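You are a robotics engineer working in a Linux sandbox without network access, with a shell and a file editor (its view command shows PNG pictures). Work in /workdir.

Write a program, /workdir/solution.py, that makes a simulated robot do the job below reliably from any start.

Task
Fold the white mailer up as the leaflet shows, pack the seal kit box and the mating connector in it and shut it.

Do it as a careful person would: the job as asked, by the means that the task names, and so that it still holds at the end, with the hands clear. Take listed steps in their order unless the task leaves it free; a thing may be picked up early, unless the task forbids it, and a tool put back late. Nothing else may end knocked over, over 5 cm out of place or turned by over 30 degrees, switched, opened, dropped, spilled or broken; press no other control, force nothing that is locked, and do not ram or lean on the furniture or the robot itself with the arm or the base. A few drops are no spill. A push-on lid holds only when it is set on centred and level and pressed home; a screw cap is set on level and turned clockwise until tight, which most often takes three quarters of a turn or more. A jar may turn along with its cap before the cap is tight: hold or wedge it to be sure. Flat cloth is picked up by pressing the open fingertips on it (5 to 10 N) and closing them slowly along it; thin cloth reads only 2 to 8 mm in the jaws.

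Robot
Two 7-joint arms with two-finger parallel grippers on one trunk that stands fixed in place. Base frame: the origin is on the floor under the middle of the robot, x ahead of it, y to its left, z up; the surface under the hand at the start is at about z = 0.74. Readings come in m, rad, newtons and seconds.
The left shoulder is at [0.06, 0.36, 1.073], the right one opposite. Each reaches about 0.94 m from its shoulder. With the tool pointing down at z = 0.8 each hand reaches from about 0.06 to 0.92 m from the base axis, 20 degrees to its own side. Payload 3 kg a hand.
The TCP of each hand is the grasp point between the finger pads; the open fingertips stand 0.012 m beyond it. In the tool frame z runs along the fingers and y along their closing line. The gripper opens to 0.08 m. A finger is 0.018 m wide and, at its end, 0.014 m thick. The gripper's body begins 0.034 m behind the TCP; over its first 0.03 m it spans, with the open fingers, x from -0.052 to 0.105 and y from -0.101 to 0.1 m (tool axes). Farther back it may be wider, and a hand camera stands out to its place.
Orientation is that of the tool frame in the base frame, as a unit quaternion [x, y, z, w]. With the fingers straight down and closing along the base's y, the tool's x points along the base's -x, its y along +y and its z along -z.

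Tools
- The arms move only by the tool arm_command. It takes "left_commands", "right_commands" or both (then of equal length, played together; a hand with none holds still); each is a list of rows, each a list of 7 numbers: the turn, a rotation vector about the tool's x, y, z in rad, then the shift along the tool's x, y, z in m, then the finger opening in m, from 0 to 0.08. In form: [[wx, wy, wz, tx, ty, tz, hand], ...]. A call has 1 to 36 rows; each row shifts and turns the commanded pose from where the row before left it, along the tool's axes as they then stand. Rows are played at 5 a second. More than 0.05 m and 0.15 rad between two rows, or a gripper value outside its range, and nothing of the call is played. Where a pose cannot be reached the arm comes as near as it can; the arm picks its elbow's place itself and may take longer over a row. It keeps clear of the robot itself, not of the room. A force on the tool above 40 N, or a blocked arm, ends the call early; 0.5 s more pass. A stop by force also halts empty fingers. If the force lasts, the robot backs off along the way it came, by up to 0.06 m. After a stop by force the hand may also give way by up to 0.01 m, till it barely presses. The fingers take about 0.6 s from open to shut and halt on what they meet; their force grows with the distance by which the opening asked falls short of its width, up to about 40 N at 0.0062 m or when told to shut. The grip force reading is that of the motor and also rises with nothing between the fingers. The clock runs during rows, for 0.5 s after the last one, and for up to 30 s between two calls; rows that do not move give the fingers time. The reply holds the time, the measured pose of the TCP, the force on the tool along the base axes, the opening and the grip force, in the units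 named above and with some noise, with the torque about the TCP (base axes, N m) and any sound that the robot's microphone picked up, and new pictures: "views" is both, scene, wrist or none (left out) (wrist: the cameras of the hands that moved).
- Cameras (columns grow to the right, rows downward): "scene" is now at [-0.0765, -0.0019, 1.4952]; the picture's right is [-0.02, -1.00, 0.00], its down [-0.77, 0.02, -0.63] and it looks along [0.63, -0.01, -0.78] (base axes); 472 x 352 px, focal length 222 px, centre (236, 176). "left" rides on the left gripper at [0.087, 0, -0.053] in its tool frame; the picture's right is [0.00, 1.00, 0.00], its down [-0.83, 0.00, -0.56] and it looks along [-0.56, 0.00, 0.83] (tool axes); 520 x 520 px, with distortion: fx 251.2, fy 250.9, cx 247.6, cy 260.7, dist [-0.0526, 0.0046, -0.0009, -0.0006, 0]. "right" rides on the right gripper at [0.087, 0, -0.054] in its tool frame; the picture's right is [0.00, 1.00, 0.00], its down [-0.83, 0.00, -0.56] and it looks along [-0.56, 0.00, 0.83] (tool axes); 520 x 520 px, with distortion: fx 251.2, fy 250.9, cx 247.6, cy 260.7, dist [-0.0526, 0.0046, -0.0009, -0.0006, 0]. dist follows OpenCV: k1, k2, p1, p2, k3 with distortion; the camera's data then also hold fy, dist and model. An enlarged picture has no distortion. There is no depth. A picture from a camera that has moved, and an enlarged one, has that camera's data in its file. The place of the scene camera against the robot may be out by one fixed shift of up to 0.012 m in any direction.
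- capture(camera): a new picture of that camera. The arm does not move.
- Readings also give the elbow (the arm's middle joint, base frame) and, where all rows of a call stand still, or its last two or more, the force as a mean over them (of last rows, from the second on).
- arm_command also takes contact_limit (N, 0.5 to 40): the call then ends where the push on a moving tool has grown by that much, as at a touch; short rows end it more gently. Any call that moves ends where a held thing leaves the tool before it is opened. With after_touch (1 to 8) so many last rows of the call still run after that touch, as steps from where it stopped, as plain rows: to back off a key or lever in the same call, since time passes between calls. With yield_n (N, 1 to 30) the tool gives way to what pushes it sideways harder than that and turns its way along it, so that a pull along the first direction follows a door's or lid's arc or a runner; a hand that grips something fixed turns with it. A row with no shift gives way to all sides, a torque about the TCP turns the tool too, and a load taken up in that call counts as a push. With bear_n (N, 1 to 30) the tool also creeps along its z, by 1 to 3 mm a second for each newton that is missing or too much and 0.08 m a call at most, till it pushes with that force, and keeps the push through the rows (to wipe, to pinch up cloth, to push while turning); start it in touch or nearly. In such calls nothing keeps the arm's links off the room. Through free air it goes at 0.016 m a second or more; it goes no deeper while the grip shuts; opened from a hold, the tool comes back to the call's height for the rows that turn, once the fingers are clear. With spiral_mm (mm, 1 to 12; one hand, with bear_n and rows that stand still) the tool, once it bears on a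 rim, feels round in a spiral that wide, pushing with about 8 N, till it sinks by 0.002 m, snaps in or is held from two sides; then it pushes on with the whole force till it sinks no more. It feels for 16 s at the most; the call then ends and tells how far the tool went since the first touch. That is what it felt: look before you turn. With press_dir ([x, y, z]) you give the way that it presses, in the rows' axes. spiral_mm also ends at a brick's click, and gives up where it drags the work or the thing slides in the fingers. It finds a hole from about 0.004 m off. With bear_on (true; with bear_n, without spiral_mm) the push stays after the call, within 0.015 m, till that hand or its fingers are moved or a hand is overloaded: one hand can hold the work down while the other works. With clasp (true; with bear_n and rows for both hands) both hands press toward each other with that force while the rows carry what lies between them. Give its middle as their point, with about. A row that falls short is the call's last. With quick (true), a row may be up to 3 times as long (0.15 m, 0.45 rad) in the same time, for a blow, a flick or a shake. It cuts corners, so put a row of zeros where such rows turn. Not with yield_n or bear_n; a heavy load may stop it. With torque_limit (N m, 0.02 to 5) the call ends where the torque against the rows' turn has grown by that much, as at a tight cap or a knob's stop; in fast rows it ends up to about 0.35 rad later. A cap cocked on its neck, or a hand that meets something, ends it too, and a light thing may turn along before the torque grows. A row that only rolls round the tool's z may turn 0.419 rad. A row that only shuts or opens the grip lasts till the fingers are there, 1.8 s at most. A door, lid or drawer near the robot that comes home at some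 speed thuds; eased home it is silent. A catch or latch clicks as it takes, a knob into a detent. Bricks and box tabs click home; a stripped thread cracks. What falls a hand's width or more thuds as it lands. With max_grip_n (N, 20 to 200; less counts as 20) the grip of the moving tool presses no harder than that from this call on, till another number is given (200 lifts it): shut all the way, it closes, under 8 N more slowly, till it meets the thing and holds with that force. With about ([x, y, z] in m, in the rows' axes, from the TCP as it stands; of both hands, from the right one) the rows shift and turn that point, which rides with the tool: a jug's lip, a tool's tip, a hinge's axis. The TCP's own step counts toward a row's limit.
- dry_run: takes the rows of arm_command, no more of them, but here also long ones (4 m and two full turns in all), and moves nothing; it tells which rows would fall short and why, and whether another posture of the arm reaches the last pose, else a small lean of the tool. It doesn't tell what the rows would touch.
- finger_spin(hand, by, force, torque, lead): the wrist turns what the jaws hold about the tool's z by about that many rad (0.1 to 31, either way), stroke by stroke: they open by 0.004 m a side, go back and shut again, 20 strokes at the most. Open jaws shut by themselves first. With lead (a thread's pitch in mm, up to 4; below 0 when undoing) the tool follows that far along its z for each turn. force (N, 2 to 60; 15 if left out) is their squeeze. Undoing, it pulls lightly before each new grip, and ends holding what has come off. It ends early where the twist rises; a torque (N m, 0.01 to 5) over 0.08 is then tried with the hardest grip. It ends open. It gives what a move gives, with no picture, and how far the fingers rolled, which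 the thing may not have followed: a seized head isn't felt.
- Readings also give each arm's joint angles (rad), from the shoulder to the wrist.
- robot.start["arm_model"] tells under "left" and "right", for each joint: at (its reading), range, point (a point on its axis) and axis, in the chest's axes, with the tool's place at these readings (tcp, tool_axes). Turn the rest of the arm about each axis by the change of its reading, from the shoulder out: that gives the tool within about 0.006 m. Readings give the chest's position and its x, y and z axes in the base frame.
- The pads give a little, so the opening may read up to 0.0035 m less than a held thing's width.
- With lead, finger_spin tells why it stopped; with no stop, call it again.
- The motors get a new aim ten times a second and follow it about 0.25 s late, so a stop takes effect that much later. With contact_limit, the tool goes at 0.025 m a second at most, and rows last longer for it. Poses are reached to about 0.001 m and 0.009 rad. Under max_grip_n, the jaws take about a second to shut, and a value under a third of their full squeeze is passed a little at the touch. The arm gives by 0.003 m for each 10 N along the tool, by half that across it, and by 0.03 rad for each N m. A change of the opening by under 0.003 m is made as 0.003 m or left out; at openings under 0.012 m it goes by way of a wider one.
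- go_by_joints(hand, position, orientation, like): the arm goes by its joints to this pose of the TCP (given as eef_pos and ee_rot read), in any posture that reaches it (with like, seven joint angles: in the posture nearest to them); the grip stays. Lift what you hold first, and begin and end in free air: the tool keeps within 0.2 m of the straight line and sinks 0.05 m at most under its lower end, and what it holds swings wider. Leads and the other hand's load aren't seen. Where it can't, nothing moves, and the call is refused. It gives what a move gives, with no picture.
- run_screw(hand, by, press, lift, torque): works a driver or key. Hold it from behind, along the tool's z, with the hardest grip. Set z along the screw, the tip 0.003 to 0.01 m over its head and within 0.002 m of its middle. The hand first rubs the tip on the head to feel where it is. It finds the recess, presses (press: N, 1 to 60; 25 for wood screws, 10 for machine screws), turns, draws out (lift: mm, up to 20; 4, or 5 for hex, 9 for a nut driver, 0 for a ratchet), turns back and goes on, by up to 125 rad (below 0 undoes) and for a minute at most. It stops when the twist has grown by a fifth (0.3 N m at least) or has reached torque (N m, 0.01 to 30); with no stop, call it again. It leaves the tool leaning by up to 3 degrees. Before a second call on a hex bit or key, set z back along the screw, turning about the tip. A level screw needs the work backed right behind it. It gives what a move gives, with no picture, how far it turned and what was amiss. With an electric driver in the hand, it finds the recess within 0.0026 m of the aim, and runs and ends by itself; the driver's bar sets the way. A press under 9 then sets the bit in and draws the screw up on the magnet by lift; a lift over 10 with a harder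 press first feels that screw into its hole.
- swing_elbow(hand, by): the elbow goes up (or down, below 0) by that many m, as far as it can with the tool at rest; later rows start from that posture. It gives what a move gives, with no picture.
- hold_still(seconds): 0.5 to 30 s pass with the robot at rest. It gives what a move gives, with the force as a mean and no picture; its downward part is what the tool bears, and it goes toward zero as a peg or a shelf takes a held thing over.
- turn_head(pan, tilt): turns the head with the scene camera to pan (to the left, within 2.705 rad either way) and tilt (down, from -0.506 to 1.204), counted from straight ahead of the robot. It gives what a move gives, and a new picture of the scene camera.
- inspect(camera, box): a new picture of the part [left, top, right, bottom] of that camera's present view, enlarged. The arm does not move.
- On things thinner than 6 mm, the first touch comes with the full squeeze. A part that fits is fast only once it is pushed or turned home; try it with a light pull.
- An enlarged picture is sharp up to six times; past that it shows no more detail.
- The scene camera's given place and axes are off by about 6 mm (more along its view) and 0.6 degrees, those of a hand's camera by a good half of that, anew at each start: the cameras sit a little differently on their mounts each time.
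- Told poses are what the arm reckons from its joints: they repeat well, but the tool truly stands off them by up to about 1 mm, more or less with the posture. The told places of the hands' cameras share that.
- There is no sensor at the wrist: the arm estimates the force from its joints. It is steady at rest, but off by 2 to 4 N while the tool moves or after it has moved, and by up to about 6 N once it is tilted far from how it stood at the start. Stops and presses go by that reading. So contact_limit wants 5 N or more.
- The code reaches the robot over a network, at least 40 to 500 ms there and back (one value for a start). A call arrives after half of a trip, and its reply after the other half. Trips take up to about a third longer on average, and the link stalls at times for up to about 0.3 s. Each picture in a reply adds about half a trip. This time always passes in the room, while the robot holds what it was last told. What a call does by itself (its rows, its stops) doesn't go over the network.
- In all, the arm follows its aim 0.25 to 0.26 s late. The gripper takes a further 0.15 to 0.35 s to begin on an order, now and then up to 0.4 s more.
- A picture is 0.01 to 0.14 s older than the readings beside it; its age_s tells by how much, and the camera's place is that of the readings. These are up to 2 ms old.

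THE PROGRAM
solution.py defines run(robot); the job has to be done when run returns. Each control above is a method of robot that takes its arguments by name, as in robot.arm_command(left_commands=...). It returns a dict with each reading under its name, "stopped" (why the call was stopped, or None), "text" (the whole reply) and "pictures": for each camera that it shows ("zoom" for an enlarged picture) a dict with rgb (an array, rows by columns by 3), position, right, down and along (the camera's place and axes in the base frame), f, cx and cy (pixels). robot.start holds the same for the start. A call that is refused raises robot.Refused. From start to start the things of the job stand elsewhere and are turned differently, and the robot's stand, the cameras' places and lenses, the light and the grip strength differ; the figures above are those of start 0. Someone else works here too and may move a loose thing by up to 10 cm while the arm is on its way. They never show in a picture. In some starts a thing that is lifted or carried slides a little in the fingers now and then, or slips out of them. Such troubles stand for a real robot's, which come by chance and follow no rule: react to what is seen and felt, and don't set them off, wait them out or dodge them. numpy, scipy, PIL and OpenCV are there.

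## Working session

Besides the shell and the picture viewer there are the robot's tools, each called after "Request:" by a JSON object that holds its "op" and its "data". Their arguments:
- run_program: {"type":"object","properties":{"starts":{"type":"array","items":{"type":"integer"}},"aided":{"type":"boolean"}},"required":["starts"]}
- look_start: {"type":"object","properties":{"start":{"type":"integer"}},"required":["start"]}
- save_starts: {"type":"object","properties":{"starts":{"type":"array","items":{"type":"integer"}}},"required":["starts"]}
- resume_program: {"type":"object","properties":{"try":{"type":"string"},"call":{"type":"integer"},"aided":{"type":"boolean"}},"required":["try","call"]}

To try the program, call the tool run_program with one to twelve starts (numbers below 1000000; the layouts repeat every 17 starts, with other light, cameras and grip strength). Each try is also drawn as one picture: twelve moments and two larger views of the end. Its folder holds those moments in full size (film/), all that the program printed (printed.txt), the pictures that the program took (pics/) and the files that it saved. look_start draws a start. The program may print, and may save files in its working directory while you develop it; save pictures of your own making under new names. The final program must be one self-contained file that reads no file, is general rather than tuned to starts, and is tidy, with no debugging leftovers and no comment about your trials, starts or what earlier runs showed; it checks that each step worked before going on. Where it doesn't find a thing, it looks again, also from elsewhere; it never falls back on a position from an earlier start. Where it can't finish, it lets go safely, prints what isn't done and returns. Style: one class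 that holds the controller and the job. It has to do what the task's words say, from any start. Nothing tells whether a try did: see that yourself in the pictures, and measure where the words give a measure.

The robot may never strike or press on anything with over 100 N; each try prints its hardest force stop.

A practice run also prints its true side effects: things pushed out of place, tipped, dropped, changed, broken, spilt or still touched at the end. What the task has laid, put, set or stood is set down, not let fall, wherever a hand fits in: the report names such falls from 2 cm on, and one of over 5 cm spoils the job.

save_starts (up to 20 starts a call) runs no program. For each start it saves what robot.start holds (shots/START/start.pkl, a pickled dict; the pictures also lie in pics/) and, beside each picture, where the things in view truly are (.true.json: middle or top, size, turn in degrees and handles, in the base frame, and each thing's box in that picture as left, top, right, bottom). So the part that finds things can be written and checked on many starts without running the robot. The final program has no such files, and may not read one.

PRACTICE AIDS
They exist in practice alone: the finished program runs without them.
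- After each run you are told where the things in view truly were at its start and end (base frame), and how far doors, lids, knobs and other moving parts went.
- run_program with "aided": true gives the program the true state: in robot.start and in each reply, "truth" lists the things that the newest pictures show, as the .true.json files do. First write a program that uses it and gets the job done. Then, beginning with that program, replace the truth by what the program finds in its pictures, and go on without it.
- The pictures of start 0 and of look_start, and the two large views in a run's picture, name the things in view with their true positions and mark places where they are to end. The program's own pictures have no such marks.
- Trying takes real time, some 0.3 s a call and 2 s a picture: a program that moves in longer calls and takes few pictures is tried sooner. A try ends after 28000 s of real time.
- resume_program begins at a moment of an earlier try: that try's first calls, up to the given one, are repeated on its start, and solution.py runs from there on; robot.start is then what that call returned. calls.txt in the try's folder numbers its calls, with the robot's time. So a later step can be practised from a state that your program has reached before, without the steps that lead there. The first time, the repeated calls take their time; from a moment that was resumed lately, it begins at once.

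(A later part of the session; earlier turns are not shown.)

```bash
cd /workdir && cat src/d_job.py
```

```text
    # ------------------------------------------------------------------ getting ready

    def rest(self, *hands):
        """Take hands out to the side, where they hide nothing, and give the arms their usual posture."""
        poses = {hand: place(tool(180, 30, 90 * SIDE[hand]), (480, 330 * SIDE[hand], TABLE + 200)) for hand in hands}
        self.move({hand: [pose] for hand, pose in poses.items()}, 200, frame=WORLD, may_stop=True)
        for hand, pose in poses.items():
            astray = np.linalg.norm((self.measured(hand) - pose)[:3, 3]) > 1.5
            if astray or np.abs(np.subtract(self.state[hand + '_joint angles'], REST_JOINTS)).max() > 0.45:
                self.state = self.robot.go_by_joints(hand=hand, position=(pose[:3, 3] / 1000).tolist(), like=REST_JOINTS,
                                                     orientation=Rotation.from_matrix(pose[:3, :3]).as_quat().tolist())
                self.aim[hand], self.roll[hand] = pose, 180

    def survey(self):
        """Find the blank and the free part of the table, and calibrate all cameras on the blank's outline."""
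        self.rest(*SIDE)
        for pan in (0, 0.35, -0.35):
            self.state = self.robot.turn_head(pan=pan, tilt=0.9)
            self.box = shift(550, 0, TABLE)
            self.search(self.capture('scene'), 340, 12, range(0, 360, 5))
            self.refine([self.scene], reaches=(3, 2))
            if self.agreement(self.scene, self.box, {}).mean() > 0.7:
                break
        else:
            raise RuntimeError('the flat mailer is not found')
        for _ in range(3):
            self.look()
            views = [self.close_up()]
            x, y, _ = np.minimum(apply(self.box, MIDDLE) * (1, 0.6, 0), (600, 200, 0))
            for camera, ahead, aside in ((60, 20, 160), (180, -60, 135)):
                views += self.hand_views({hand: place(tool(camera * side), (x + ahead, y + aside * side, TABLE + 250))
                                          for hand, side in SIDE.items()})
            self.rest(*SIDE)
            self.refine(views, cameras=list(self.mount), reaches=(20, 10, 5, 3, 2))
            if all(self.agreement(view, self.box, {}).mean() > 0.8 for view in views):
                self.measure_table(self.capture('scene'))
                return
            self.mount = {camera: np.eye(4) for camera in self.mount}
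        raise RuntimeError('the cameras do not agree on where the mailer is')

    def station(self, yaw, x, behind, y=0):
        """The mailer's frame at this yaw, near x, well on the table and with that much room behind its origin."""
        frame = rigid(turn('z', yaw), (min(max(x, self.edge + 95), self.far - behind), y, TABLE))
        return frame if self.holder == 'left' else frame @ MIRROR

    def clear_space(self):
        """Set aside items that lie where the blank or the hands will sweep."""
        middle = apply(self.box, MIDDLE)[1]
        for name, item in ITEMS.items():
            hand, side = item['hand'], SIDE[item['hand']]
            clear = max(middle * side + 255, 340) + item['size'][0] / 2
            for _ in range(5):
                found = self.find(name)
                if found[0][1] * side > clear:
                    break
                spot = place(tool(180), (max(500, self.edge + 100), (clear + 40) * side, TABLE + item['grip'] + 0.5))
                if self.pick(name, *found):
                    self.put(hand, [shift(0, 0, 25) @ spot], spot, WORLD)
                self.rest(hand)
            else:
                raise RuntimeError(f'the {name} could not be set aside')

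    def lay_out(self):
        """Drag the flat blank with both hands until its lid points to one side."""
        self.look()
        self.set_holder('left' if abs(yaw_of(self.box)) > 90 else 'right')
        side = SIDE[self.holder]
        goal = self.station(90 + 90 * side, 470, 255, 80 * side)
        for _ in range(10):
            here = apply(self.box, MIDDLE)
            slide, angle = apply(goal, MIDDLE) - here, wrap(yaw_of(goal) - yaw_of(self.box))
            if abs(angle) < 5 and abs(slide[0]) < 12 and abs(slide[1]) < 25:
                return
            angle = np.clip(1.1 * angle, -70, 70) if here[0] < self.far - 240 else 0

            def press(hand, part, height):
                azimuth = 90 * SIDE[hand] + angle * (part - 0.5)
                point = here + 1.1 * part * slide + (105 * cos(azimuth), 105 * sin(azimuth), height)
                return place(tool(90 * SIDE[hand], 16, 90 * SIDE[hand]), point, NEAR)

            self.move({hand: [(press(hand, 0, 60), 0), press(hand, 0, 8)] for hand in SIDE}, 200, frame=WORLD, may_stop=True)
            self.move({hand: [press(hand, 0, -0.5), None] + [press(hand, part, -0.5) for part in np.linspace(0, 1, 7)[1:]]
                       for hand in SIDE}, 20, frame=WORLD, may_stop=True)
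            self.lift(*SIDE)
            self.rest(*SIDE)
            self.box = shift(*slide) @ about('z', angle / 1.1, here) @ self.box
            self.look()
        raise RuntimeError('the blank could not be turned into place')

    def lift(self, *hands, by=50):
        self.move({hand: [shift(0, 0, by) @ self.aim[hand]] for hand in hands}, frame=WORLD, may_stop=True)

    def carry(self, held, goal):
        """Slide the mailer to the frame `goal` with the holder, which grips it at the pose `held`."""
        start, angle = self.box, wrap(yaw_of(goal) - yaw_of(self.box))
        frames = [rigid(turn('z', angle * part) @ start[:3, :3], start[:3, 3] + (goal - start)[:3, 3] * part) for part in np.linspace(0, 1, 7)]
        self.move({self.holder: [self.world(held, frame) for frame in frames[1:]]}, 80, 30, frame=WORLD)
        self.box = goal

    # ------------------------------------------------------------------ front and back wall

    def fold_front_wall(self):
        """Tip the base up by its edge, grip the front wall, crease it, and turn the mailer's lid away from the robot."""
        lifter, presser = self.holder, self.folder

        def press(height, y=108):
            return place(tool(-90, 47, 90), (-30, y, height), EDGE)

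        def hook(angle, radius, lean):
            return place(tool(0, lean, -90), (-30, 54 - radius * cos(angle), radius * sin(angle)), (0, 40, 12))

        def grip(base, wall):
            return about('x', -base, (0, 54, 1.5)) @ about('x', -wall, (0, -54, 1.5)) @ place(tool(0, 90, -90), (-30, -105, 1.5))

        def upright(wall):
            return shift(0, 0, 1) @ grip(0, wall)

        self.move({lifter: [(shift(0, 0, 60) @ hook(0, 182, 3), 80)], presser: [(press(60), 80)]}, 200)
        self.move({lifter: [shift(0, 0, 8) @ hook(0, 180, 3)], presser: [press(8)]})
        self.move({lifter: [hook(0, 180, 3), None], presser: [press(-7.5)]}, 22)
        self.move({lifter: [hook(0, 166, 3)]}, 20)
        up = [hook(angle, 166 - angle / 12, 3 - angle / 2) for angle in range(3, 37, 3)]
        self.move({lifter: up}, 50, 35)
        down = [hook(angle, radius, 3 - angle / 2) for angle, radius in ((30, 164), (24, 165), (18, 167), (14, 172), (12, 186))]
        self.move({lifter: down + [hook(4.2, 186, 44), hook(4.2, 158, 44)]}, 50, 35)
        self.move({lifter: [hook(10, 155, 48), hook(19, 151, 54)]}, 40, 35)
        self.box = self.box @ shift(0, 5.5, 0)
        self.move({lifter: [grip(32, 4), 0, None, None, None]}, 30, 35)
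        self.check_grip(lifter, 3, 'the front wall')
        self.move({presser: [press(15), press(200, 260)]}, 150)
        self.rest(presser)
        self.move({lifter: [grip(24, 20), grip(12, 40), upright(58)] + [upright(angle) for angle in range(71, 132, 10)]}, 60, 35)
        self.wait(25)
        self.move({lifter: [upright(angle) for angle in range(120, 79, -10)]}, 60, 35)
        self.carry(upright(80), self.station(-90, 450, 300, 20 * SIDE[lifter]))
        self.move({lifter: [40, None, None, shift(0, -10, 70) @ upright(80)]})
        self.rest(lifter)
        self.folds.update(front=77, tip=9)
        self.look('tip', 'front')

    def check_grip(self, hand, width, what):
        if abs(self.opening(hand) - width) > max(1.5, width / 4):
            raise RuntimeError(f'{what} is not in the grip')

    def fold_back_wall(self):
        """Hold a side panel down and push the lid, and the back wall with it, up and far over."""
        def press(height, x=-174):
            return place(tool(180, 24, 180), (x, 0, height), NEAR)

        def push(angle, x=None):
            depth, lean = np.interp(angle, (8, 30), (60, 36)), np.interp(angle, (8, 30, 90, 140), (44, 65, 65, 50))
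            below = np.interp(angle, (0, 45, 90, 140), (15, 16, 10.5, 10))
            return place(tool(-90, lean, 0), apply(about('x', angle, (0, 54, 1.5)), (x or depth, 246, 1.5 - below)), (0, -40, 12))

        self.move({self.holder: [(press(90), 80), press(20)], self.folder: [(shift(0, 0, 100) @ push(8, 100), 80)]}, 160)
        self.move({self.holder: [press(-3), None]}, 25)
        self.move({self.folder: [push(7.5, 100), push(7.5)] + [push(angle) for angle in (15, 30, 45, 60, *range(70, 131, 10))]}, 80, 35)
        self.move({self.folder: [push(angle) for angle in (135, 140, 146)]}, 30)
        self.wait(30)
        self.move({self.folder: [push(angle) for angle in np.linspace(145, 70, 8)]}, 80, 35)
        self.move({self.folder: [push(70, 160)], self.holder: [press(100, -190)]})
        self.rest(*SIDE)
        self.folds.update(back=80, tip=0)
        self.look('front', 'back', 'lid')

    # ------------------------------------------------------------------ ears and side walls

    @staticmethod
    def front_grip(wall=88):
        return about('x', -wall, (0, -54, 1.5)) @ place(turn('z', -25) @ tool(180, 90, -90), (-55, -102, 1.5))

    def take_front_wall(self):
        grip = self.front_grip(self.folds['front'])
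        self.move({self.holder: [(shift(-90, 0, 100) @ grip, 45), shift(0, 0, 60) @ grip]}, 200)
        self.move({self.holder: [grip, 0, None, None, None, self.front_grip(), None]}, 60)
        self.check_grip(self.holder, 3, 'the front wall')
        self.folds['front'] = 88

    def leave_front_wall(self):
        grip = self.front_grip()
        self.move({self.holder: [36, None, None, grip @ shift(0, 0, -40), shift(-130, -40, 110) @ grip]}, 120)
        self.rest(self.holder)

    @staticmethod
    def touch(R, panel, point):
        """Pose with orientation R whose shut fingertips touch the outside of a panel at one of its points."""
        outside = -panel[:3, 2]
        return place(R, apply(panel, (*point, 0)) - outside * (SHUT_TIPS @ R.T @ outside).min())

    def fold_ears(self):
        """Crease the two ears on the folder's side so far in that they stay upright over the base's edge."""
        hand, wall = self.folder, self.folds['back']

        def push(R, end, wall, angle, height):
            return self.touch(R, about('x', end * wall, (0, end * 54, 1.5)) @ about('y', -angle, (85, 0, 1.5)), (125, end * (54 + height)))

        def behind(angle):
            azimuth = np.interp(angle, (0, 45), (15, 0))
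            return push(tool(azimuth + 180, np.interp(angle, (45, 90), (62, 50)), azimuth), 1, max(wall, 87), angle, 36)

        def back(angle):
            return push(tool(-97, 27, -66), 1, wall - 8 * (wall < 84), angle, 26)

        def front(angle):
            return push(tool(-90, 20, 0), -1, 87, angle, 30)

        start = shift(0, 16, 0) @ behind(0)
        self.move({hand: [(shift(60, 0, 70) @ start, 0), shift(30, 0, 10) @ start, start]}, 150)
        self.move({hand: [behind(angle) for angle in (0, 15, 30, 45, 60, 75, 90, 98, 103)]}, 50, 35)
        self.move({hand: [behind(90), behind(70), behind(50), shift(70, 0, 20) @ behind(50), place(tool(-110), (230, -15, 80)),
                          shift(70, 2, 40) @ back(90), shift(45, 4, 6) @ back(90)]}, 80)
        self.move({hand: [shift(20, 3, 4) @ back(90)] + [back(angle) for angle in range(90, 151, 10)]}, 50)
        self.wait(15)
        self.move({hand: [back(angle) for angle in (135, 115, 95)]
                   + [shift(14, 0, 0) @ back(90), shift(25, -8, 70) @ back(90), shift(0, -12, 70) @ front(0), shift(0, -12, 0) @ front(0)]}, 80)
        self.move({hand: [front(angle) for angle in np.linspace(0, 152, 14)]}, 50)
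        self.wait(15)
        self.move({hand: [front(angle) for angle in (135, 115, 95, 75)] + [shift(40, 0, 70) @ front(75)]}, 80)
        self.folds.update({'front ear+': 88, 'back ear+': 88})

    def straighten_back_wall(self):
        """Push the lid forward by its wing, since the back wall sags while its ear is creased."""
        def push(*point):
            return place(tool(180, 62, 0), point)

        self.move({self.folder: [push(175, 40, 150), push(175, 125, 125), push(116, 125, 120)]}, 120)
        self.move({self.folder: [push(116, 58, 125), None, push(116, 100, 122), push(175, 100, 122)]}, 40)

    def fold_side_wall(self):
        """Raise the outer wall, roll the inner wall over the ears and seat its tabs."""
        hand = self.folder

        def push(outer, over=0, gap=0, lean=45, radius=112, roll=90):
            panel = about('y', -outer, (88.2, 0, 1.5)) @ about('y', -over, (155, 0, 1.5))
            corner = (9 * (roll < 90), (gap / 2 + 14.3) * (roll > 0), 12)
            return place(tool(180 + roll, lean, 0), apply(panel, (88.2 + radius, -8, 0)), corner), gap

        def straddle(inner, outer):
            (dx, dz), (x, z) = np.subtract(inner, outer), np.add(inner, outer) / 2
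            return place(tool(-90, np.degrees(np.arctan2(dz, -dx)), 0), (x, -8, z)), float(np.hypot(dx, dz))

        under = push(8, lean=47, radius=120, roll=0)[0]
        tipped = about('y', -5, (-100, 0, 0)) @ self.front_grip()
        self.move({self.holder: [tipped], hand: [(shift(35, 0, 60) @ under, 0), shift(35, 0, 5) @ under]}, 120)
        self.move({hand: [shift(25, 0, 0) @ under, under]}, 40)
        self.move({self.holder: [self.front_grip()], hand: [push(20, radius=116, roll=0)]}, 40)
        self.move({hand: [push(30, roll=0), push(40, roll=0), push(50, roll=30), push(60, roll=60), push(72), push(82), push(90), push(90, 10)]}, 60, 35)
        self.move({hand: [push(90, 25, 20, 40), push(90, 40, 40, 35), push(90, 55, 56, 30)]}, 40, 35)
        self.clicks = 0
        roll = (((45, 82), (93, 54)), ((42, 68), (90.5, 40)), ((43, 50), (90.2, 32)), ((51.5, 34), (90, 29)), ((63, 30), (90, 30)))
        self.move({hand: [straddle(*fingers) for fingers in roll]}, 30, 35, may_stop=True)
        for cycle in range(20):
            if self.opening(hand) > 13:
                self.move({hand: [straddle((63, 30), (90, 30)), straddle((72, 32), (90, 32)), straddle((80, 34), (90, 34)), 0, None, None, None]},
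                          15, may_stop=True)
            latched = self.clicks >= 2
            for gap in (11, 0, 11) if latched or not cycle else (36, 0, 11, 0, 11):
                self.move({hand: [gap] + [None] * 6}, may_stop=True, bear_n=22)
            if latched:
                break
        self.move({hand: [30, None, None, None]}, may_stop=True)
        self.move({hand: [shift(0, 0, 70) @ self.local(self.aim[hand]), shift(150, -20, 110) @ self.local(self.aim[hand])]})
        self.rest(hand)
        if self.clicks < 2:
            raise RuntimeError('the tabs of a side wall did not click home')
        self.folds.update({name + '+': 90 for name in ('front ear', 'back ear', 'outer', 'top', 'inner')}, front=89.5, back=89)

    def fold_side(self, holder):
        self.set_holder(holder)
        self.take_front_wall()
        self.carry(self.front_grip(), self.station(-90, 520, 205, 20))
        self.fold_ears()
        if holder == 'left':
            self.straighten_back_wall()
        self.move({self.folder: [place(tool(180, 50, 0), (260, 20, 130))]}, 150)
        self.look('back', 'front ear+', 'back ear+')
        self.fold_side_wall()
        self.leave_front_wall()
        self.look('lid')

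    # ------------------------------------------------------------------ packing

    def pick(self, name, middle, azimuth, off_centre=0):
        """Grip an item across its width and lift it. Returns whether it is in the hand."""
        item = ITEMS[name]
        hand, width = item['hand'], item['size'][1]
        usual = 180 - 30 * SIDE[hand]

        def grip(height):
            return place(tool(usual + wrap(2 * (azimuth - usual)) / 2), middle + (0, 0, height), (-off_centre, 0, 12))

        self.move({hand: [(grip(200), min(80, width + 36))]}, 200, frame=WORLD, may_stop=True)
        for _ in range(4):
            hover, found = grip(85), None
            for view in self.hand_views({hand: hover}):
                found = self.spot(view, name)
            if not found:
                return False
            middle, azimuth = found
            if np.abs(grip(85) - hover)[:3, 3].max() < 12 and (grip(85)[:3, 0] @ hover[:3, 0]) > 0.95:
                break
        else:
            return False
        self.move({hand: [grip(32)]}, frame=WORLD, may_stop=True)
        stop = self.move({hand: [grip(item['grip'])]}, 25, frame=WORLD, may_stop=True, contact_limit=12)
        stop = stop or self.move({hand: [0] + [None] * 6}, may_stop=True, max_grip_n=20)
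        if not stop and abs(self.opening(hand) - width) < 5:
            stop = self.move({hand: [grip(item['grip'] + 25)]}, 50, frame=WORLD, may_stop=True)
            if not stop and abs(self.opening(hand) - width) < 5:
                return True
        self.move({hand: [min(80, width + 36), None, None, None, grip(120)]}, frame=WORLD, may_stop=True, max_grip_n=200)
        return False

    def put(self, hand, path, spot, frame):
        """Carry the held item along a path, lower it to a spot and let go; if it is lost on the way, only withdraw."""
        width = self.opening(hand)
        if not self.move({hand: path}, 100, 30, frame=frame, may_stop=True):
            self.move({hand: [spot]}, 25, frame=frame, may_stop=True, contact_limit=8)
        self.move({hand: [width + 8, None, None, None]}, may_stop=True, max_grip_n=200)
        self.lift(hand, by=95)

    def pack(self, name):
        item = ITEMS[name]
        hand, side = item['hand'], SIDE[item['hand']]
        self.set_holder('left')

        def over(x, y, z):
            return place(tool(-90), (x, y, z))

        for _ in range(5):
            if self.pick(name, *self.find(name), off_centre=9 * (name == 'seal kit box')):
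                self.move({hand: [over(-290 * side, -25, 35)]}, 100, 30, may_stop=True)
                self.look()
                x = item['slot']
                self.put(hand, [over(-200 * side, -25, 45), over(-150 * side, -25, 90), over(x, -25, 90), over(x, -4, 80), over(x, -4, 32)],
                         over(x, -4, 22.5), None)
                found = self.spot(self.capture(hand), name, 3)
                self.move({hand: [shift(-120 * side, -25, 30) @ self.local(self.aim[hand])]}, 150)
                self.rest(hand)
                self.look()
                if found and (np.abs(apply(np.linalg.inv(self.box), found[0])[:2]) < (79, 52)).all():
                    return
            self.rest(hand)
        raise RuntimeError(f'the {name} could not be packed')

    # ------------------------------------------------------------------ the lid

    def fold_tuck(self):
        """Draw the flap forward and down until it rests some way short of square, so that it will press on the front wall."""
        way = ((88, 214, 0), (60, 213, 0), (27, 210, 0), (15, 202, 30), (8, 192, 50), (2, 178, 62), (-3, 163, 66), (2, 148, 62))
        path = [(place(tool(0, 28, 0), (25, y + gap / 2, z), NEAR), gap) for y, z, gap in way]
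        first, middle = path[0][0], path[4][0]
        self.move({self.folder: [(shift(60, 0, 60) @ first, 0), shift(0, 0, 30) @ first, first]}, 150)
        self.move({self.folder: path[1:]}, 40)
        self.wait(15)
        self.move({self.folder: path[-2:3:-1] + [shift(0, 0, 35) @ middle, shift(110, 0, 35) @ middle]}, 60)
        self.folds['tuck'] = 68

    def fold_wing(self):
        """Crease the wing on the folder's side so far in that it stays a little past square."""
        def push(angle):
            lid = np.interp(angle, (0, 15, 60, 110, 165), (0, 8, 5, -2, -7))
            wing = about('x', 88.5, (0, 54, 1.5)) @ about('x', lid, (0, 119, 1.5)) @ about('y', -angle, (77, 0, 1.5))
            azimuth = np.interp(angle, (0, 60, 165), (12, 0, -31))
            return self.touch(tool(azimuth + 180, 78, azimuth), wing, (120, 177))

        start = shift(0, 16, 0) @ push(0)
        self.move({self.folder: [(shift(70, 0, 30) @ start, 0), shift(35, 0, 0) @ start, start]}, 150)
        self.move({self.folder: [push(angle) for angle in (*range(0, 151, 15), 163)]}, 50, 35)
        self.wait(20)
        self.move({self.folder: [push(angle) for angle in (150, 130, 110, 90, 75)] + [shift(60, 0, 10) @ push(75)]}, 70, 35)
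        self.rest(self.folder)
        self.folds['wing+'] = 98

    def fold_flaps(self):
        """Fold the tuck flap and both wings, and turn the mailer so that its front faces the left hand."""
        self.set_holder('right')
        self.look()
        self.take_front_wall()
        self.fold_tuck()
        self.fold_wing()
        self.leave_front_wall()
        self.look('lid', 'tuck', 'wing+')
        self.set_holder('left')
        grip = place(tool(-90, 12, -90), (-85, -33, 48))
        way = [shift(-50, -20, 110) @ grip, shift(-22, -2, 25) @ grip, shift(-22, 0, 0) @ grip]
        self.move({self.holder: [(way[0], 80)]}, 200)
        self.move({self.holder: way[1:] + [grip, 0, None, None, None, None]}, 60)
        self.check_grip(self.holder, 9.5, 'the side wall')
        self.fold_wing()
        self.carry(grip, self.station(-175, 510, 150))
        self.move({self.holder: [80, None, None, None, None] + way[::-1]}, 80)
        self.rest(self.holder)
        self.look('lid', 'tuck', 'wing+', 'wing-')

    def lower_lid(self):
        """Press on the ridge between lid and flap and take it forward, so that the lid stays a third of the way down."""
        def ridge(lid, above):
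            top = apply(about('x', 90.5, (0, 54, 1.5)) @ about('x', lid, (0, 119, 1.5)), (0, 223.7 + above, 1.5))
            return place(tool(90), top + (0, 0, 1.5))

        lid = self.folds['lid']
        self.move({self.holder: [(ridge(lid, 70), 40), ridge(lid, 25)]}, 150)
        self.move({self.holder: [ridge(angle, -3.5) for angle in np.linspace(lid, 56, 9)]}, 35)
        self.wait(5)
        self.move({self.holder: [ridge(angle, 1) for angle in (50, 40, 30)] + [ridge(25, 50), shift(0, -150, 0) @ ridge(25, 50)]}, 60)
        self.folds['lid'] = 30
        self.look('lid')
        if self.folds['lid'] < 22:
            raise RuntimeError('the lid did not come down')

    def shut(self):
        """One hand bends the flap in behind the front wall; the other backs the box and presses the lid home."""
        pusher, presser, rest = self.holder, self.folder, self.folds['lid']

        def press(lid, deeper=0):
            heel, slope = np.array((0, 54.7, 55)), 89 - lid
            above = (heel[1] - 53) * sin(slope) + (heel[2] - 66.5) * cos(slope) - 1.5 + deeper
            return place(tool(0, slope + np.degrees(np.arcsin(-above / 80)), 90), heel, (0, -40, 12))

        def push(lid, tuck, radius=40):
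            flap = about('x', 90.5, (0, 54, 1.5)) @ about('x', lid, (0, 119, 1.5)) @ about('x', tuck, (0, 223.7, 1.5))
            return place(tool(90, np.clip(lid + tuck - 75, 40, 84), -90), apply(flap, (0, 223.7 + radius, 0)), EDGE)

        start = push(rest, 60)
        self.move({pusher: [(shift(0, -90, 40) @ start, 40), shift(0, -20, 20) @ start], presser: [(shift(0, 130, 80) @ press(rest), 80)]}, 150)
        self.move({pusher: [start], presser: [shift(0, 50, 10) @ press(rest - 3), shift(0, 4, 0) @ press(rest - 3)]}, 60)
        stages = [(rest, 72, 40)] + [stage for stage in ((29, 80, 40), (34, 84, 40), (40, 93, 41), (45, 103, 42), (49, 111, 43), (53, 116, 44),
                                                         (57, 115, 44), (61, 112, 42), (65, 108, 36)) if stage[0] > rest + 1]
        self.move({pusher: [push(*stage) for stage in stages], presser: [press(stage[0]) for stage in stages]}, 20, 20)
        self.move({pusher: [shift(0, -25, 2) @ push(*stages[-1]), shift(0, -80, 60) @ push(*stages[-1])]}, 80)
        self.move({presser: [press(70), press(76), press(82), press(89), press(89, 3), press(89, 6)]}, 30, 15, may_stop=True)
        self.wait(20)
        self.move({presser: [shift(0, *away) @ press(89) for away in ((2, 0), (6, 60), (120, 100))]}, 40)
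        self.rest(*SIDE)
        self.wait(5)
        self.folds.update(lid=90, tuck=89)
        self.look('lid')
        if self.folds['lid'] < 85:
            raise RuntimeError('the lid does not stay shut')

    # ------------------------------------------------------------------ the job

    def plan(self):
        return [(self.survey,), (self.clear_space,), (self.lay_out,), (self.fold_front_wall,), (self.fold_back_wall,),
                (self.fold_side, 'left'), (self.fold_side, 'right'), *[(self.pack, name) for name in ITEMS], (self.fold_flaps,), (self.lower_lid,), (self.shut,)]
```

```bash
cd /workdir && cat src/y_dev.py src/z_go.py b.sh res.py sm.sh lg.sh
```

```text
import pickle, sys
np.set_printoptions(precision=1, suppress=True, linewidth=200)
NAMES = {'front wall': 'front', 'back wall': 'back', 'lid': 'lid', 'tuck flap': 'tuck', 'lid wing': 'wing', 'front ear': 'front ear', 'back ear': 'back ear',
         'outer wall': 'outer', 'wall top': 'top', 'inner wall': 'inner'}
SHORT = {'tip': 'tip', 'front': 'fw', 'back': 'bw', 'lid': 'lid', 'tuck': 'tf', 'wing': 'w', 'front ear': 'fe', 'back ear': 'be', 'outer': 'o', 'top': 't', 'inner': 'i'}

class Spy:
    def __init__(self, robot):
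        self.r, self.start, self.Refused, self.T, self.seen, self.n = robot, robot.start, robot.Refused, {}, [], 0
        self.note(robot.start)
    def note(self, r):
        ts = r.get('truth') or []
        self.seen = [t['name'].replace('white mailer ', '') for t in ts]
        self.T.update(zip(self.seen, ts))
        return r
    def __getattr__(self, name):
        def call(**k):
            self.n += 1
            return self.note(getattr(self.r, name)(**k))
        return call

class Dev(MailerJob):
    TRUE = True
    PIV = {'back wall': (0, 54), 'front wall': (0, -54), 'left outer wall': (-88.2, 0), 'right outer wall': (88.2, 0)}
    def __init__(self, robot):
        self.looks = 0
        if 'left_ee_rot' not in robot.start: robot.start.update({h + k: v for h in SIDE for k, v in (('_ee_rot', (0, 1, 0, 0)), ('_eef_pos', (0, 0, 0)), ('_opening', 0))})
        super().__init__(Spy(robot))
    def true_box(self):
        T = self.robot.T; m = T['white mailer']
        A, Q = [(0, 0)], [m['centre'][:2]]
        for k in self.robot.seen:
            if k in self.PIV: A.append(self.PIV[k]); Q.append(T[k]['pivot'][:2])
        A = np.array(A, float); Q = np.array(Q) * 1000; a = A - A.mean(0); q = Q - Q.mean(0)
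        th = np.degrees(np.arctan2((a[:, 0] * q[:, 1] - a[:, 1] * q[:, 0]).sum(), (a * q).sum())) if len(A) > 2 else m['yaw']
        R = turn('z', th)
        return rigid(R, [*(Q.mean(0) - R[:2, :2] @ A.mean(0)), TABLE]) @ (WORLD if self.holder == 'left' else MIRROR)
    def true_folds(self):
        out = {}
        for k in self.robot.seen:
            t = self.robot.T[k]
            if 'now' in t:
                w = k.split(' ', 1)
                out[NAMES[w[1]] + '-+'[w[0] != self.holder] if w[0] in SIDE else NAMES[k]] = t['now']
        m = self.robot.T.get('white mailer')
        if m and m['tilt'] and 0 < out.get('back', 0) < 25 and self.folds.get('tip'): out['tip'] = min(m['tilt'], out['back']); out['back'] -= out['tip']
        return out
    def brief(self, folds):
        keep = lambda k, v: abs(v) > 2.5 and not (87 < v < 92 and k[:-1] in ('front ear', 'back ear', 'outer', 'top', 'inner'))
        return ' '.join(f"{SHORT[k.rstrip('+-')]}{k[-1] if k[-1] in '+-' else ''}={v:.0f}" for k, v in sorted(folds.items()) if keep(k, v))
    def off(self):
        if 'white mailer' not in self.robot.seen: return ''
        D = np.linalg.inv(self.box) @ self.true_box(); m = self.robot.T['white mailer']
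        return f"off({D[0, 3]:.1f},{D[1, 3]:.1f},{yaw_of(D):.1f})" + (f" tilt={m['tilt']}" if m['tilt'] else '')
    def move(self, paths, *a, **k):
        f = sys._getframe(1); stop = 'raised'
        try:
            stop = super().move(paths, *a, **k)
            return stop
        finally:
            r = self.state
            known = ('time_s', 'left_', 'right_', 'chest', 'head', 'left joints', 'right joints', 'stops so far')
            extra = [l[:160] for l in r['text'].split('\n') if not l.startswith(known) or 'out of reach' in l]
            out = f"  #{self.robot.n} [{r['time_s']:.0f}] {f.f_code.co_name}:{f.f_lineno}"
            for h in paths:
                P = self.measured(h); M = self.box[:3, :3]
                out += f" {h[0]}: e={np.round(M.T @ (P[:3, 3] - self.aim[h][:3, 3])).astype(int)} F={np.round(M.T @ r[h + '_ft_force']).astype(int)} g={self.opening(h):.1f} z={apply(P, TIP)[2] - TABLE:.1f}" + (f" q={np.array(r[h + '_joint angles'])}" if r[h + '_joint angles'][5] < 0.15 or abs(r[h + '_joint angles'][4]) > 2 else '')
            print(out, '|', self.brief(self.true_folds()), self.off(), *(['!!', *extra] if extra or stop else []))
    def rest(self, *hands):
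        n = self.robot.n
        super().rest(*hands)
        if self.robot.n > n + 1: print('  rest: extra calls', self.robot.n - n - 1)
    def close_up(self, points=None):
        view = super().close_up(points)
        if points is None:
            self.looks += 1
            truth = (self.true_box(), self.true_folds()) if 'white mailer' in self.robot.seen else None
            keep = {k: v for k, v in view.items() if k != 'grey'}
            with open(f'look{self.looks:02d}.pkl', 'wb') as f:
                pickle.dump(dict(view=keep, box=self.box, folds=dict(self.folds), far=self.far, truth=truth, creases=getattr(self, 'asked', ()), by=getattr(self, 'by', '')), f)
        return view
    def look(self, *creases, **k):
        self.asked, self.by = creases, sys._getframe(1).f_code.co_name
        box, folds, moved = self.box, dict(self.folds), None
        try:
            moved = super().look(*creases, **k)
        except RuntimeError:
            print('  LOOK FAILED')
            if not self.TRUE: raise
        true = self.true_folds()
        print(f"#{self.robot.n} look{self.looks} {self.by} moved={moved and round(moved, 1)} at={self.box[:2, 3]} {yaw_of(self.box):.0f} {self.off()}",
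              *[f"{c}={self.folds.get(c, 0):.0f}/{true.get(c, np.nan):.0f}" for c in creases], '|', self.brief(true))
        if self.TRUE and 'white mailer' in self.robot.seen:
            if moved is None or np.linalg.norm((self.true_box() - self.box)[:3, 3]) > 3: self.box = self.true_box()
            self.folds = {**folds, **true}
        return moved or 0
    def measure_table(self, view):
        super().measure_table(view)
        print('table', round(self.edge), round(self.far), self.off(), {k: np.r_[np.degrees(Rotation.from_matrix(m[:3, :3]).as_rotvec()), m[:3, 3]] for k, m in self.mount.items()})
    def spot(self, view, name, height=0):
        r = super().spot(view, name, height); t = self.robot.T.get(name)
        print(f"#{self.robot.n} spot {name} {view['camera']}", r and r[0][:2], r and t and np.r_[r[0][:2] - 1000 * np.array(t['centre'][:2]), wrap(2 * (r[1] - t['yaw'] - 90 * (name[0] == 'm'))) / 2],
              t and (t['centre'][2], t['tilt'], apply(np.linalg.inv(self.box), 1000 * np.array(t['centre']))[:2]))
        return r
    KEEP = ('box', 'folds', 'edge', 'far', 'holder', 'folder', 'mount', 'aim', 'roll', 'gap')
    def play(self, first=0, last=99, saved=None):
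        import base64
        if saved:
            d = pickle.loads(base64.b64decode(saved)); self.robot.n = d.pop('n'); self.robot.start = d.pop('start'); self.__dict__.update(d)
            self.scene = self.view('scene', self.robot.r.capture(camera='scene')['pictures']['scene']); self.robot.n += 1
        for k, (step, *args) in list(enumerate(self.plan()))[first:last + 1]:
            state = {a: b for a, b in self.state.items() if a not in ('pictures', 'truth', 'arm_model')}
            with open(f'state{k:02d}.pkl', 'wb') as f:
                pickle.dump(dict({a: getattr(self, a) for a in self.KEEP}, state=state, n=self.robot.n, start=dict(arm_model=self.robot.start['arm_model'])), f)
            print(f'STEP {k} {step.__name__} {args} call {self.robot.n} t={self.state["time_s"]:.0f}')
            self.do(step, *args)
    def do(self, step, *args):
        step(*args)

def run(robot):
    job = Dev(robot)
    try:
        steps(job)
        print('FINISHED')
    except (RuntimeError, robot.Refused) as e:
        print('TROUBLE', e, np.array(job.state['left_joint angles']), np.array(job.state['right_joint angles']))
    print(' ' * 2500)

def steps(j):
    j.play()
#!/bin/bash
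cd /workdir && cat src/a_head.py src/b_ctl.py src/c_see.py src/d_job.py src/y_dev.py src/z_go.py > solution.py && python3 -m py_compile solution.py
"""res.py RUN_DIR STEP [LAST]: make z_go.py resume at that step."""
import sys, pickle, base64, glob, numpy as np
d=glob.glob(f'runs/{sys.argv[1]}*')[0]; k=int(sys.argv[2]); last=int(sys.argv[3]) if len(sys.argv)>3 else 99
raw=open(f'{d}/state{k:02d}.pkl','rb').read()
open('src/z_go.py','w').write(f"def steps(j):\n    j.play({k}, {last}, {base64.b64encode(raw).decode()!r})\n")
print(d, 'call', pickle.loads(raw)['n'])
#!/bin/bash
# sm.sh RUN: looks and troubles only
for d in runs/$1*; do echo "== $d"; grep -E '^(#.*look|TROUBLE|FINISHED|table|RETRY|Not done|Done)|!!|FAILED' $d/printed.txt | grep -v 'clicks home' | sed -E 's/ q6=[0-9.]+//g; s/\[ +/[/g; s/  +/ /g; s/-0\.0/0/g; s/array//g; s/\{.scene.*//' | cut -c1-${W:-200}; done
#!/bin/bash
# lg.sh RUN [from-step [to-step]]: compact log
for d in runs/$1*; do echo "== $d"; grep -v '^\s*$' $d/printed.txt | awk -v a=${2:-0} -v b=${3:-99} '/^STEP/{k=$2} (k>=a&&k<=b)||/TROUBLE|FINISHED/' | grep -v ' rest:[0-9]* .*[^!][^!]$' | sed -E 's/ q6=[0-9.]+//g; s/\[ +/[/g; s/  +/ /g; s/-0\.0/0/g; s/array//g' | cut -c1-${W:-230}; done
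```

```bash
cd /workdir && W=260 ./lg.sh 059_start9 2 3; echo; grep -n -i 'force' runs/059_start6/printed.txt | cut -c1-300; W=200 ./lg.sh 059_start14 9 11; ls runs/059_start1 runs/059_start1/pics
```

```text
== runs/059_start9
STEP 2 lay_out [] call 60 t=108
#61 look5 lay_out moved=0.1 at=[558.7 -41.4] 156 off(-0.2,-0.5,0.0) | 
 #62 [113] lay_out:599 l: e=[0 -1 0] F=[0 2 0] g=0.0 z=10.6 r: e=[0 0 -1] F=[0 -1 0] g=0.0 z=9.5 | off(-0.3,-0.6,0)
 #64 [125] lay_out:600 l: e=[0 1 4] F=[-3 2 10] g=0.0 z=6.2 q=[-0. 0.5 0.5 2.6 0.7 0. -1.8] r: e=[-1 2 4] F=[-4 5 10] g=0.0 z=5.6 | off(122.1,-87.5,19.8)
 #65 [126] lift:609 l: e=[2 0 1] F=[1 1 0] g=0.0 z=52.9 r: e=[2 0 -1] F=[-1 0 -1] g=0.0 z=50.6 | off(123.3,-87.6,20.0)
#69 look6 lay_out moved=21.5 at=[482.1 87.9] 176 off(0.1,-1.1,0.2) | 
STEP 3 fold_front_wall [] call 69 t=132
 #70 [135] fold_front_wall:636 l: e=[0 0 0] F=[1 0 2] g=79.7 z=61.9 r: e=[0 0 0] F=[0 0 -1] g=79.7 z=66.6 | off(0.1,-1.1,0.1)
 #71 [137] fold_front_wall:637 l: e=[0 0 0] F=[-1 2 1] g=79.7 z=10.5 r: e=[0 0 0] F=[-1 1 -1] g=79.7 z=14.6 | off(0.1,-1.1,0.1)
 #72 [138] fold_front_wall:638 l: e=[0 0 2] F=[1 -1 6] g=79.5 z=4.1 r: e=[-2 -1 10] F=[0 0 25] g=79.7 z=9.4 | off(0.1,-1.1,0.1)
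 #73 [140] fold_front_wall:639 l: e=[0 -5 1] F=[1 -13 5] g=79.9 z=3.3 | off(0.2,1.7,0.2)
 #74 [143] fold_front_wall:641 l: e=[0 0 0] F=[2 1 0] g=79.7 z=85.4 | off(0.5,4.4,0.1) tilt=2
 #75 [148] fold_front_wall:643 l: e=[-1 -5 1] F=[1 -8 0] g=79.9 z=40.1 | off(-0.4,6.0,-0.2) tilt=2
 #76 [150] fold_front_wall:644 l: e=[-2 -7 1] F=[3 -13 2] g=79.9 z=82.2 | bw=13 fw=6 off(-0.6,12.1,-0.4) tilt=13
 #77 [153] fold_front_wall:646 l: e=[0 0 0] F=[2 0 -1] g=0.0 z=88.8 | bw=4 off(-0.5,5.4,-0.5) tilt=4
TROUBLE the front wall is not in the grip [-0.5 0.5 0.7 2.4 1.1 0.7 -1. ] [0.4 0.6 0.2 2.2 1.8 0.6 0.5]

40:  #44 [81] lay_out:600 l: e=[0 0 0] F=[ 0 -3  1] g=0.0 z=5.4 q=[ 0.4  0.6  0.3  2.3  0.4  0.1 -1.3] r: e=[0 0 0] F=[-2 -1  3] g=9.7 z=5.6 q=[ 0.3  0.4  0.4  2.6  1.6  0.1 -2.5] |  off(0.2,1.7,-1.9) !! stopped in row 8 (right hand): the force on the tool passed its limit at 40 N (the readings are 
== runs/059_start14
STEP 9 fold_flaps [] call 204 t=561
#205 look16 fold_flaps moved=0.1 at=[520.9 20.9] -89 off(-1.6,-0.6,0.2) | 
 #206 [566] take_front_wall:692 r: e=[0 0 0] F=[-2 -1 -1] g=44.8 z=109.1 | bw=90 fw=89 off(-1.6,-0.9,0)
 #207 [569] take_front_wall:693 r: e=[0 0 0] F=[-2 0 -1] g=3.0 z=49.2 | bw=90 fw=89 off(-1.4,0.1,0) tilt=1
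 #208 [573] fold_tuck:871 l: e=[-1 1 0] F=[-1 -1 2] g=0.0 z=218.1 | bw=90 fw=89 off(-1.4,-0.9,0) tilt=1
 #209 [578] fold_tuck:872 l: e=[0 0 5] F=[1 0 11] g=61.6 z=156.9 | bw=90 fw=88 lid=10 tf=109 off(-1.4,-0.9,0)
 #211 [598] fold_tuck:874 l: e=[0 0 0] F=[-1 -1 3] g=49.4 z=231.4 | bw=90 fw=89 tf=66 off(-1.6,0.1,0) tilt=1
 #212 [606] fold_wing:886 l: e=[1 0 1] F=[2 -1 2] g=0.0 z=124.8 | bw=90 fw=89 off(-1.6,0.1,0)
 #213 [611] fold_wing:887 l: e=[2 0 0] F=[3 -1 6] g=0.0 z=127.5 q=[0.4 0.4 -0. 2.4 2.4 1.1 0.2] | fw=89 tf=66 w+=149 off(-5.1,3.9,4.2) tilt=2
 #215 [636] fold_wing:889 l: e=[0 0 0] F=[2 -1 5] g=0.0 z=133.7 | bw=89 fw=89 w+=89 off(-0.3,-0.9,-0.1) tilt=1
 #217 [643] leave_front_wall:699 r: e=[1 0 0] F=[-1 0 -3] g=35.9 z=159.0 | bw=89 fw=89 tf=66 w+=89 off(-1.4,-0.9,0)
#219 look17 fold_flaps moved=0.5 at=[521.1 20.9] -90 off(-1.2,-1.1,-0.2) lid=0/nan tuck=65/66 wing+=90/89 | tf=66 w+=89
 #220 [650] fold_flaps:905 l: e=[-1 0 0] F=[0 0 2] g=79.7 z=158.1 | bw=89 fw=89 tf=66 w-=89 off(1.2,-1.2,0.2)
 #221 [655] fold_flaps:906 l: e=[-1 0 0] F=[0 0 2] g=9.7 z=48.2 | bw=89 fw=89 tf=66 w-=100 off(-0.5,-1.2,0.2)
 #222 [660] fold_wing:886 r: e=[0 0 -1] F=[6 -3 -1] g=0.0 z=123.5 | bw=90 fw=89 w-=101 off(-0.5,-1.2,0.2)
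 #223 [665] fold_wing:887 r: e=[1 -1 0] F=[6 -4 1] g=0.0 z=127.0 q=[0.2 0.5 0.3 2.3 2.4 1. 0.2] | fw=89 lid=-4 tf=66 w+=160 w-=103 off(-2.1,1.8,2.0) tilt=1
 #225 [689] fold_wing:889 r: e=[0 0 0] F=[4 -3 0] g=0.0 z=133.3 | bw=89 fw=89 w+=96 w-=100 off(-0.7,-1.1,0.2)
 #227 [698] carry:615 l: e=[-1 0 0] F=[0 -1 1] g=9.7 z=48.2 | bw=89 fw=90 tf=66 w-=101 off(19.2,-11.2,-85.0)
 #228 [703] fold_flaps:910 l: e=[0 0 0] F=[0 1 3] g=79.9 z=158.2 | bw=89 fw=90 tf=66 w+=96 w-=89 off(-0.1,-1.0,0.2)
#231 look18 fold_flaps moved=3.2 at=[510.4 2.7] -175 off(0.5,1.6,0) lid=-2/-1 tuck=69/66 wing+=97/96 wing-=53/89 | bw=89 fw=90 tf=66 w+=96 w-=89
STEP 10 lower_lid [] call 231 t=710
 #232 [717] lower_lid:921 l: e=[0 0 0] F=[1 0 2] g=40.0 z=197.9 | bw=89 tf=66 w+=96 w-=89 off(0.5,1.8,0)
 #233 [722] lower_lid:922 l: e=[0 0 0] F=[0 0 4] g=39.7 z=124.0 | bw=91 fw=90 lid=56 tf=66 w+=96 w-=89 off(0.5,12.4,0.0)
 #235 [732] lower_lid:924 l: e=[0 0 0] F=[3 0 1] g=40.0 z=207.6 | fw=90 lid=32 tf=66 w+=96 w-=89 off(1.2,9.6,-0.8)
#236 look19 lower_lid moved=7.1 at=[510. -3.9] -175 off(0.2,3.1,-0.5) lid=34/32 | fw=90 lid=32 tf=66 w+=96 w-=89
STEP 11 shut [] call 236 t=732
 #237 [735] shut:944 l: e=[0 0 0] F=[2 0 3] g=40.0 z=180.4 r: e=[0 0 0] F=[2 3 -1] g=79.7 z=170.6 | bw=91 fw=90 lid=32 tf=66 w+=96 w-=89 off(0.1,0.0,-0.3)
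 #238 [738] shut:945 l: e=[0 0 0] F=[2 0 2] g=40.0 z=160.5 r: e=[0 0 0] F=[2 5 0] g=79.7 z=90.6 | bw=91 lid=32 tf=66 w+=96 w-=89 off(0,0.1,-0.5)
 #239 [745] shut:948 l: e=[0 -1 0] F=[1 -5 3] g=40.0 z=83.1 r: e=[-1 1 2] F=[0 6 2] g=79.4 z=78.6 | bw=91 fw=90 lid=63 tf=109 w+=96 w-=89 off(0.1,0.0,-0.3)
 #240 [746] shut:949 l: e=[1 1 0] F=[1 0 4] g=40.0 z=143.6 | bw=91 fw=89 lid=64 tf=106 w+=96 w-=89 off(0.7,-0.4,0.3)
 #241 [749] shut:950 r: e=[-1 1 2] F=[0 2 1] g=79.4 z=60.8 | bw=91 fw=89 lid=91 tf=88 w+=96 w-=89 off(0.7,-5.0,-0.3)
 #243 [775] shut:952 r: e=[1 1 0] F=[-1 0 -2] g=79.7 z=161.3 | bw=91 fw=89 lid=91 tf=88 w+=96 w-=89 off(0.7,-5.0,-0.3)
#248 look20 shut moved=8.4 at=[509.6 0.6] -175 off(0.8,2.6,-0.6) lid=88/91 | bw=91 fw=89 lid=91 tf=88 w+=96
FINISHED
runs/059_start1:
calls.txt
film
film.png
look01.pkl
look02.pkl
look03.pkl
look04.pkl
look05.pkl
look06.pkl
pics
printed.txt
solution.py
state00.pkl

runs/059_start1/pics:
000_left.json
000_left.png
000_right.json
000_right.png
000_scene.json
000_scene.png
002_scene.json
002_scene.png
003_scene.json
003_scene.png
004_zoom.json
004_zoom.png
005_zoom.json
005_zoom.png
008_left.json
008_left.png
009_right.json
009_right.png
012_left.json
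012_left.png
013_right.json
013_right.png
015_zoom.json
015_zoom.png
017_zoom.json
017_zoom.png
020_left.json
020_left.png
021_right.json
021_right.png
024_left.json
024_left.png
025_right.json
025_right.png
029_zoom.json
029_zoom.png
030_zoom.json
030_zoom.png
033_left.json
033_left.png
034_right.json
034_right.png
037_left.json
037_left.png
038_right.json
038_right.png
```

```bash
cd /workdir && cat runs/059_start1/printed.txt | cut -c1-250 | head -40; cat off.py; cat mont.py; cat show.py
```

```text
STEP 0 survey [] call 0 t=0
  #1 [2] rest:524 l: e=[0 0 1] F=[ 1 -3 -1] g=80.0 z=200.9 r: e=[ 0 -1  0] F=[-1  2  2] g=80.0 z=199.5 |  off(-147.1,-111.2,-113.5)
#4 look1 survey moved=0.4 at=[ 396.4 -111.2] -114 off(-2.6,5.9,0.1) | 
  #6 [13] hand_views:319 l: e=[ 0 -1  0] F=[-1  0  0] g=80.0 z=250.1 r: e=[0 0 0] F=[2 0 0] g=80.0 z=249.7 |  off(-0.1,-0.1,0.0)
  #9 [19] hand_views:319 l: e=[0 0 0] F=[1 1 0] g=80.0 z=250.0 r: e=[0 0 0] F=[0 1 0] g=80.0 z=249.8 |  off(0.0,-0.1,0.1)
  #12 [24] rest:524 l: e=[0 1 0] F=[-1  1 -1] g=80.0 z=199.7 r: e=[1 0 0] F=[-2 -1  1] g=80.0 z=200.1 |  off(0.0,-0.0,-0.0)
#13 look3 survey moved=7.3 at=[ 396.4 -111.3] -114 off(-2.7,5.9,0.1) | 
  #15 [31] hand_views:319 l: e=[0 0 0] F=[-1  0  0] g=80.0 z=249.5 r: e=[0 0 0] F=[1 2 1] g=80.0 z=250.4 |  off(-0.1,-0.1,0.0)
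  #18 [37] hand_views:319 l: e=[0 0 0] F=[0 2 0] g=80.0 z=249.7 r: e=[1 0 0] F=[0 0 1] g=80.0 z=249.7 |  off(0.0,-0.1,0.1)
  #21 [41] rest:524 l: e=[-1  1  0] F=[ 0  2 -1] g=80.0 z=199.7 r: e=[0 1 0] F=[-2 -2  1] g=80.0 z=199.5 |  off(0.0,-0.0,-0.0)
  rest: extra calls 1
#23 look5 survey moved=7.2 at=[ 396.4 -111.3] -114 off(-2.7,5.9,0.1) | 
  #25 [50] hand_views:319 l: e=[0 0 0] F=[-1  1 -1] g=80.0 z=250.3 r: e=[ 1 -1  0] F=[ 1 -1  0] g=80.0 z=250.1 |  off(-0.1,-0.1,0.0)
  #28 [55] hand_views:319 l: e=[0 0 0] F=[ 0  1 -2] g=80.0 z=250.1 r: e=[ 1  0 -1] F=[0 0 1] g=80.0 z=249.4 |  off(0.0,-0.1,0.1)
  #31 [60] rest:524 l: e=[1 1 0] F=[-2 -1  0] g=80.0 z=200.0 r: e=[0 1 0] F=[-2 -1  0] g=80.0 z=200.1 |  off(0.0,-0.0,-0.0)
TROUBLE the cameras do not agree on where the mailer is [ 0.2 -0.1 -0.3  2.6  0.7  0.9 -0.6] [ 0.1 -0.1 -0.2  2.6  0.7  0.9 -0.6]
                                                                                                                                                                                                                                                          
"""Offline helpers for the perception."""
import pickle, json, glob, time, sys
exec(open('/workdir/src/a_head.py').read() + open('/workdir/src/b_ctl.py').read() + open('/workdir/src/c_see.py').read())
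np.set_printoptions(precision=1, suppress=True, linewidth=200)
class R: pass
def job(start):
    r = R(); r.start = start; return MailerJob(r)
def draw(j, view, scale=2):
    im = cv2.resize(view['rgb'][:, :, ::-1], None, fx=scale, fy=scale, interpolation=cv2.INTER_CUBIC)
    im[cv2.resize(view['hidden'], None, fx=scale, fy=scale) > 0, 0] //= 2
    _, _, px, n = j.outline(view, j.box, j.folds)
    if len(px):
        o, c, free = j.steps(view, px, n, 3)
        for p, oo, cc, f in zip(px, o, c, free):
            cv2.circle(im, np.int32((p * scale - .5) * 4).tolist(), 5, (255, 0, 0) if not f else (0, 255, 0) if abs(oo) < 1.2 and cc > .1 else (0, 0, 255), -1, cv2.LINE_AA, 2)
    return im
def sheet(ims, cols, path='/workdir/pics/b.png'):
    h, w = max(i.shape[0] for i in ims), max(i.shape[1] for i in ims)
    ims = [np.pad(i, ((0, h - i.shape[0]), (0, w - i.shape[1]), (0, 0))) for i in ims]; ims += [ims[0] * 0] * (-len(ims) % cols)
    cv2.imwrite(path, np.vstack([np.hstack(ims[i:i + cols]) for i in range(0, len(ims), cols)]))
import sys,cv2,numpy as np,glob,os
# usage: mont.py out cols size files...
out,cols,size=sys.argv[1],int(sys.argv[2]),int(sys.argv[3])
I=[]
for f in sys.argv[4:]:
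    im=cv2.imread(f); k=size/im.shape[1]
    im=cv2.resize(im,None,fx=k,fy=k,interpolation=cv2.INTER_CUBIC if k>1 else cv2.INTER_AREA)[:,:size]
    cv2.putText(im,os.path.basename(f)[:-4],(4,16),0,0.55,(0,255,255),1)
    I.append(im)
rows=[]
for i in range(0,len(I),cols):
    r=I[i:i+cols]; H=max(x.shape[0] for x in r)
    r=[cv2.copyMakeBorder(x,0,H-x.shape[0],0,size-x.shape[1],0) for x in r]
    r+=[np.zeros((H,size,3),np.uint8)]*(cols-len(r))
    rows.append(np.hstack(r))
cv2.imwrite(out,np.vstack(rows))
exec(open('off.py').read())
ims=[]
def load(f):
    d=pickle.load(open(f,'rb')); v=d['view']; v['grey']=np.float32(v['rgb'].mean(2))
    j=job(pickle.load(open('shots/12/start.pkl','rb'))); j.box,j.folds,j.far=d['box'],d['folds'],d['far']
    return j,v,d
for f in sys.argv[1:]:
    j,v,d=load(glob.glob('runs/'+f+'.pkl')[0])
    if d['truth']: j.box=d['truth'][0]; j.folds={**j.folds,**d['truth'][1]}
    ims.append(draw(j,v,1.4))
sheet(ims,3)
```

```bash
cd /workdir && python3 -c "
from PIL import Image
ims=[Image.open(f'runs/059_start1/pics/{n}.png').convert('RGB') for n in ('005_zoom','008_left','009_right','012_left','013_right','002_scene')]
W=Image.new('RGB',(1560,1040))
for i,im in enumerate(ims): W.paste(im,((i%3)*520,(i//3)*520))
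W.save('pics/a.png')"
```

```text
(no output)
```

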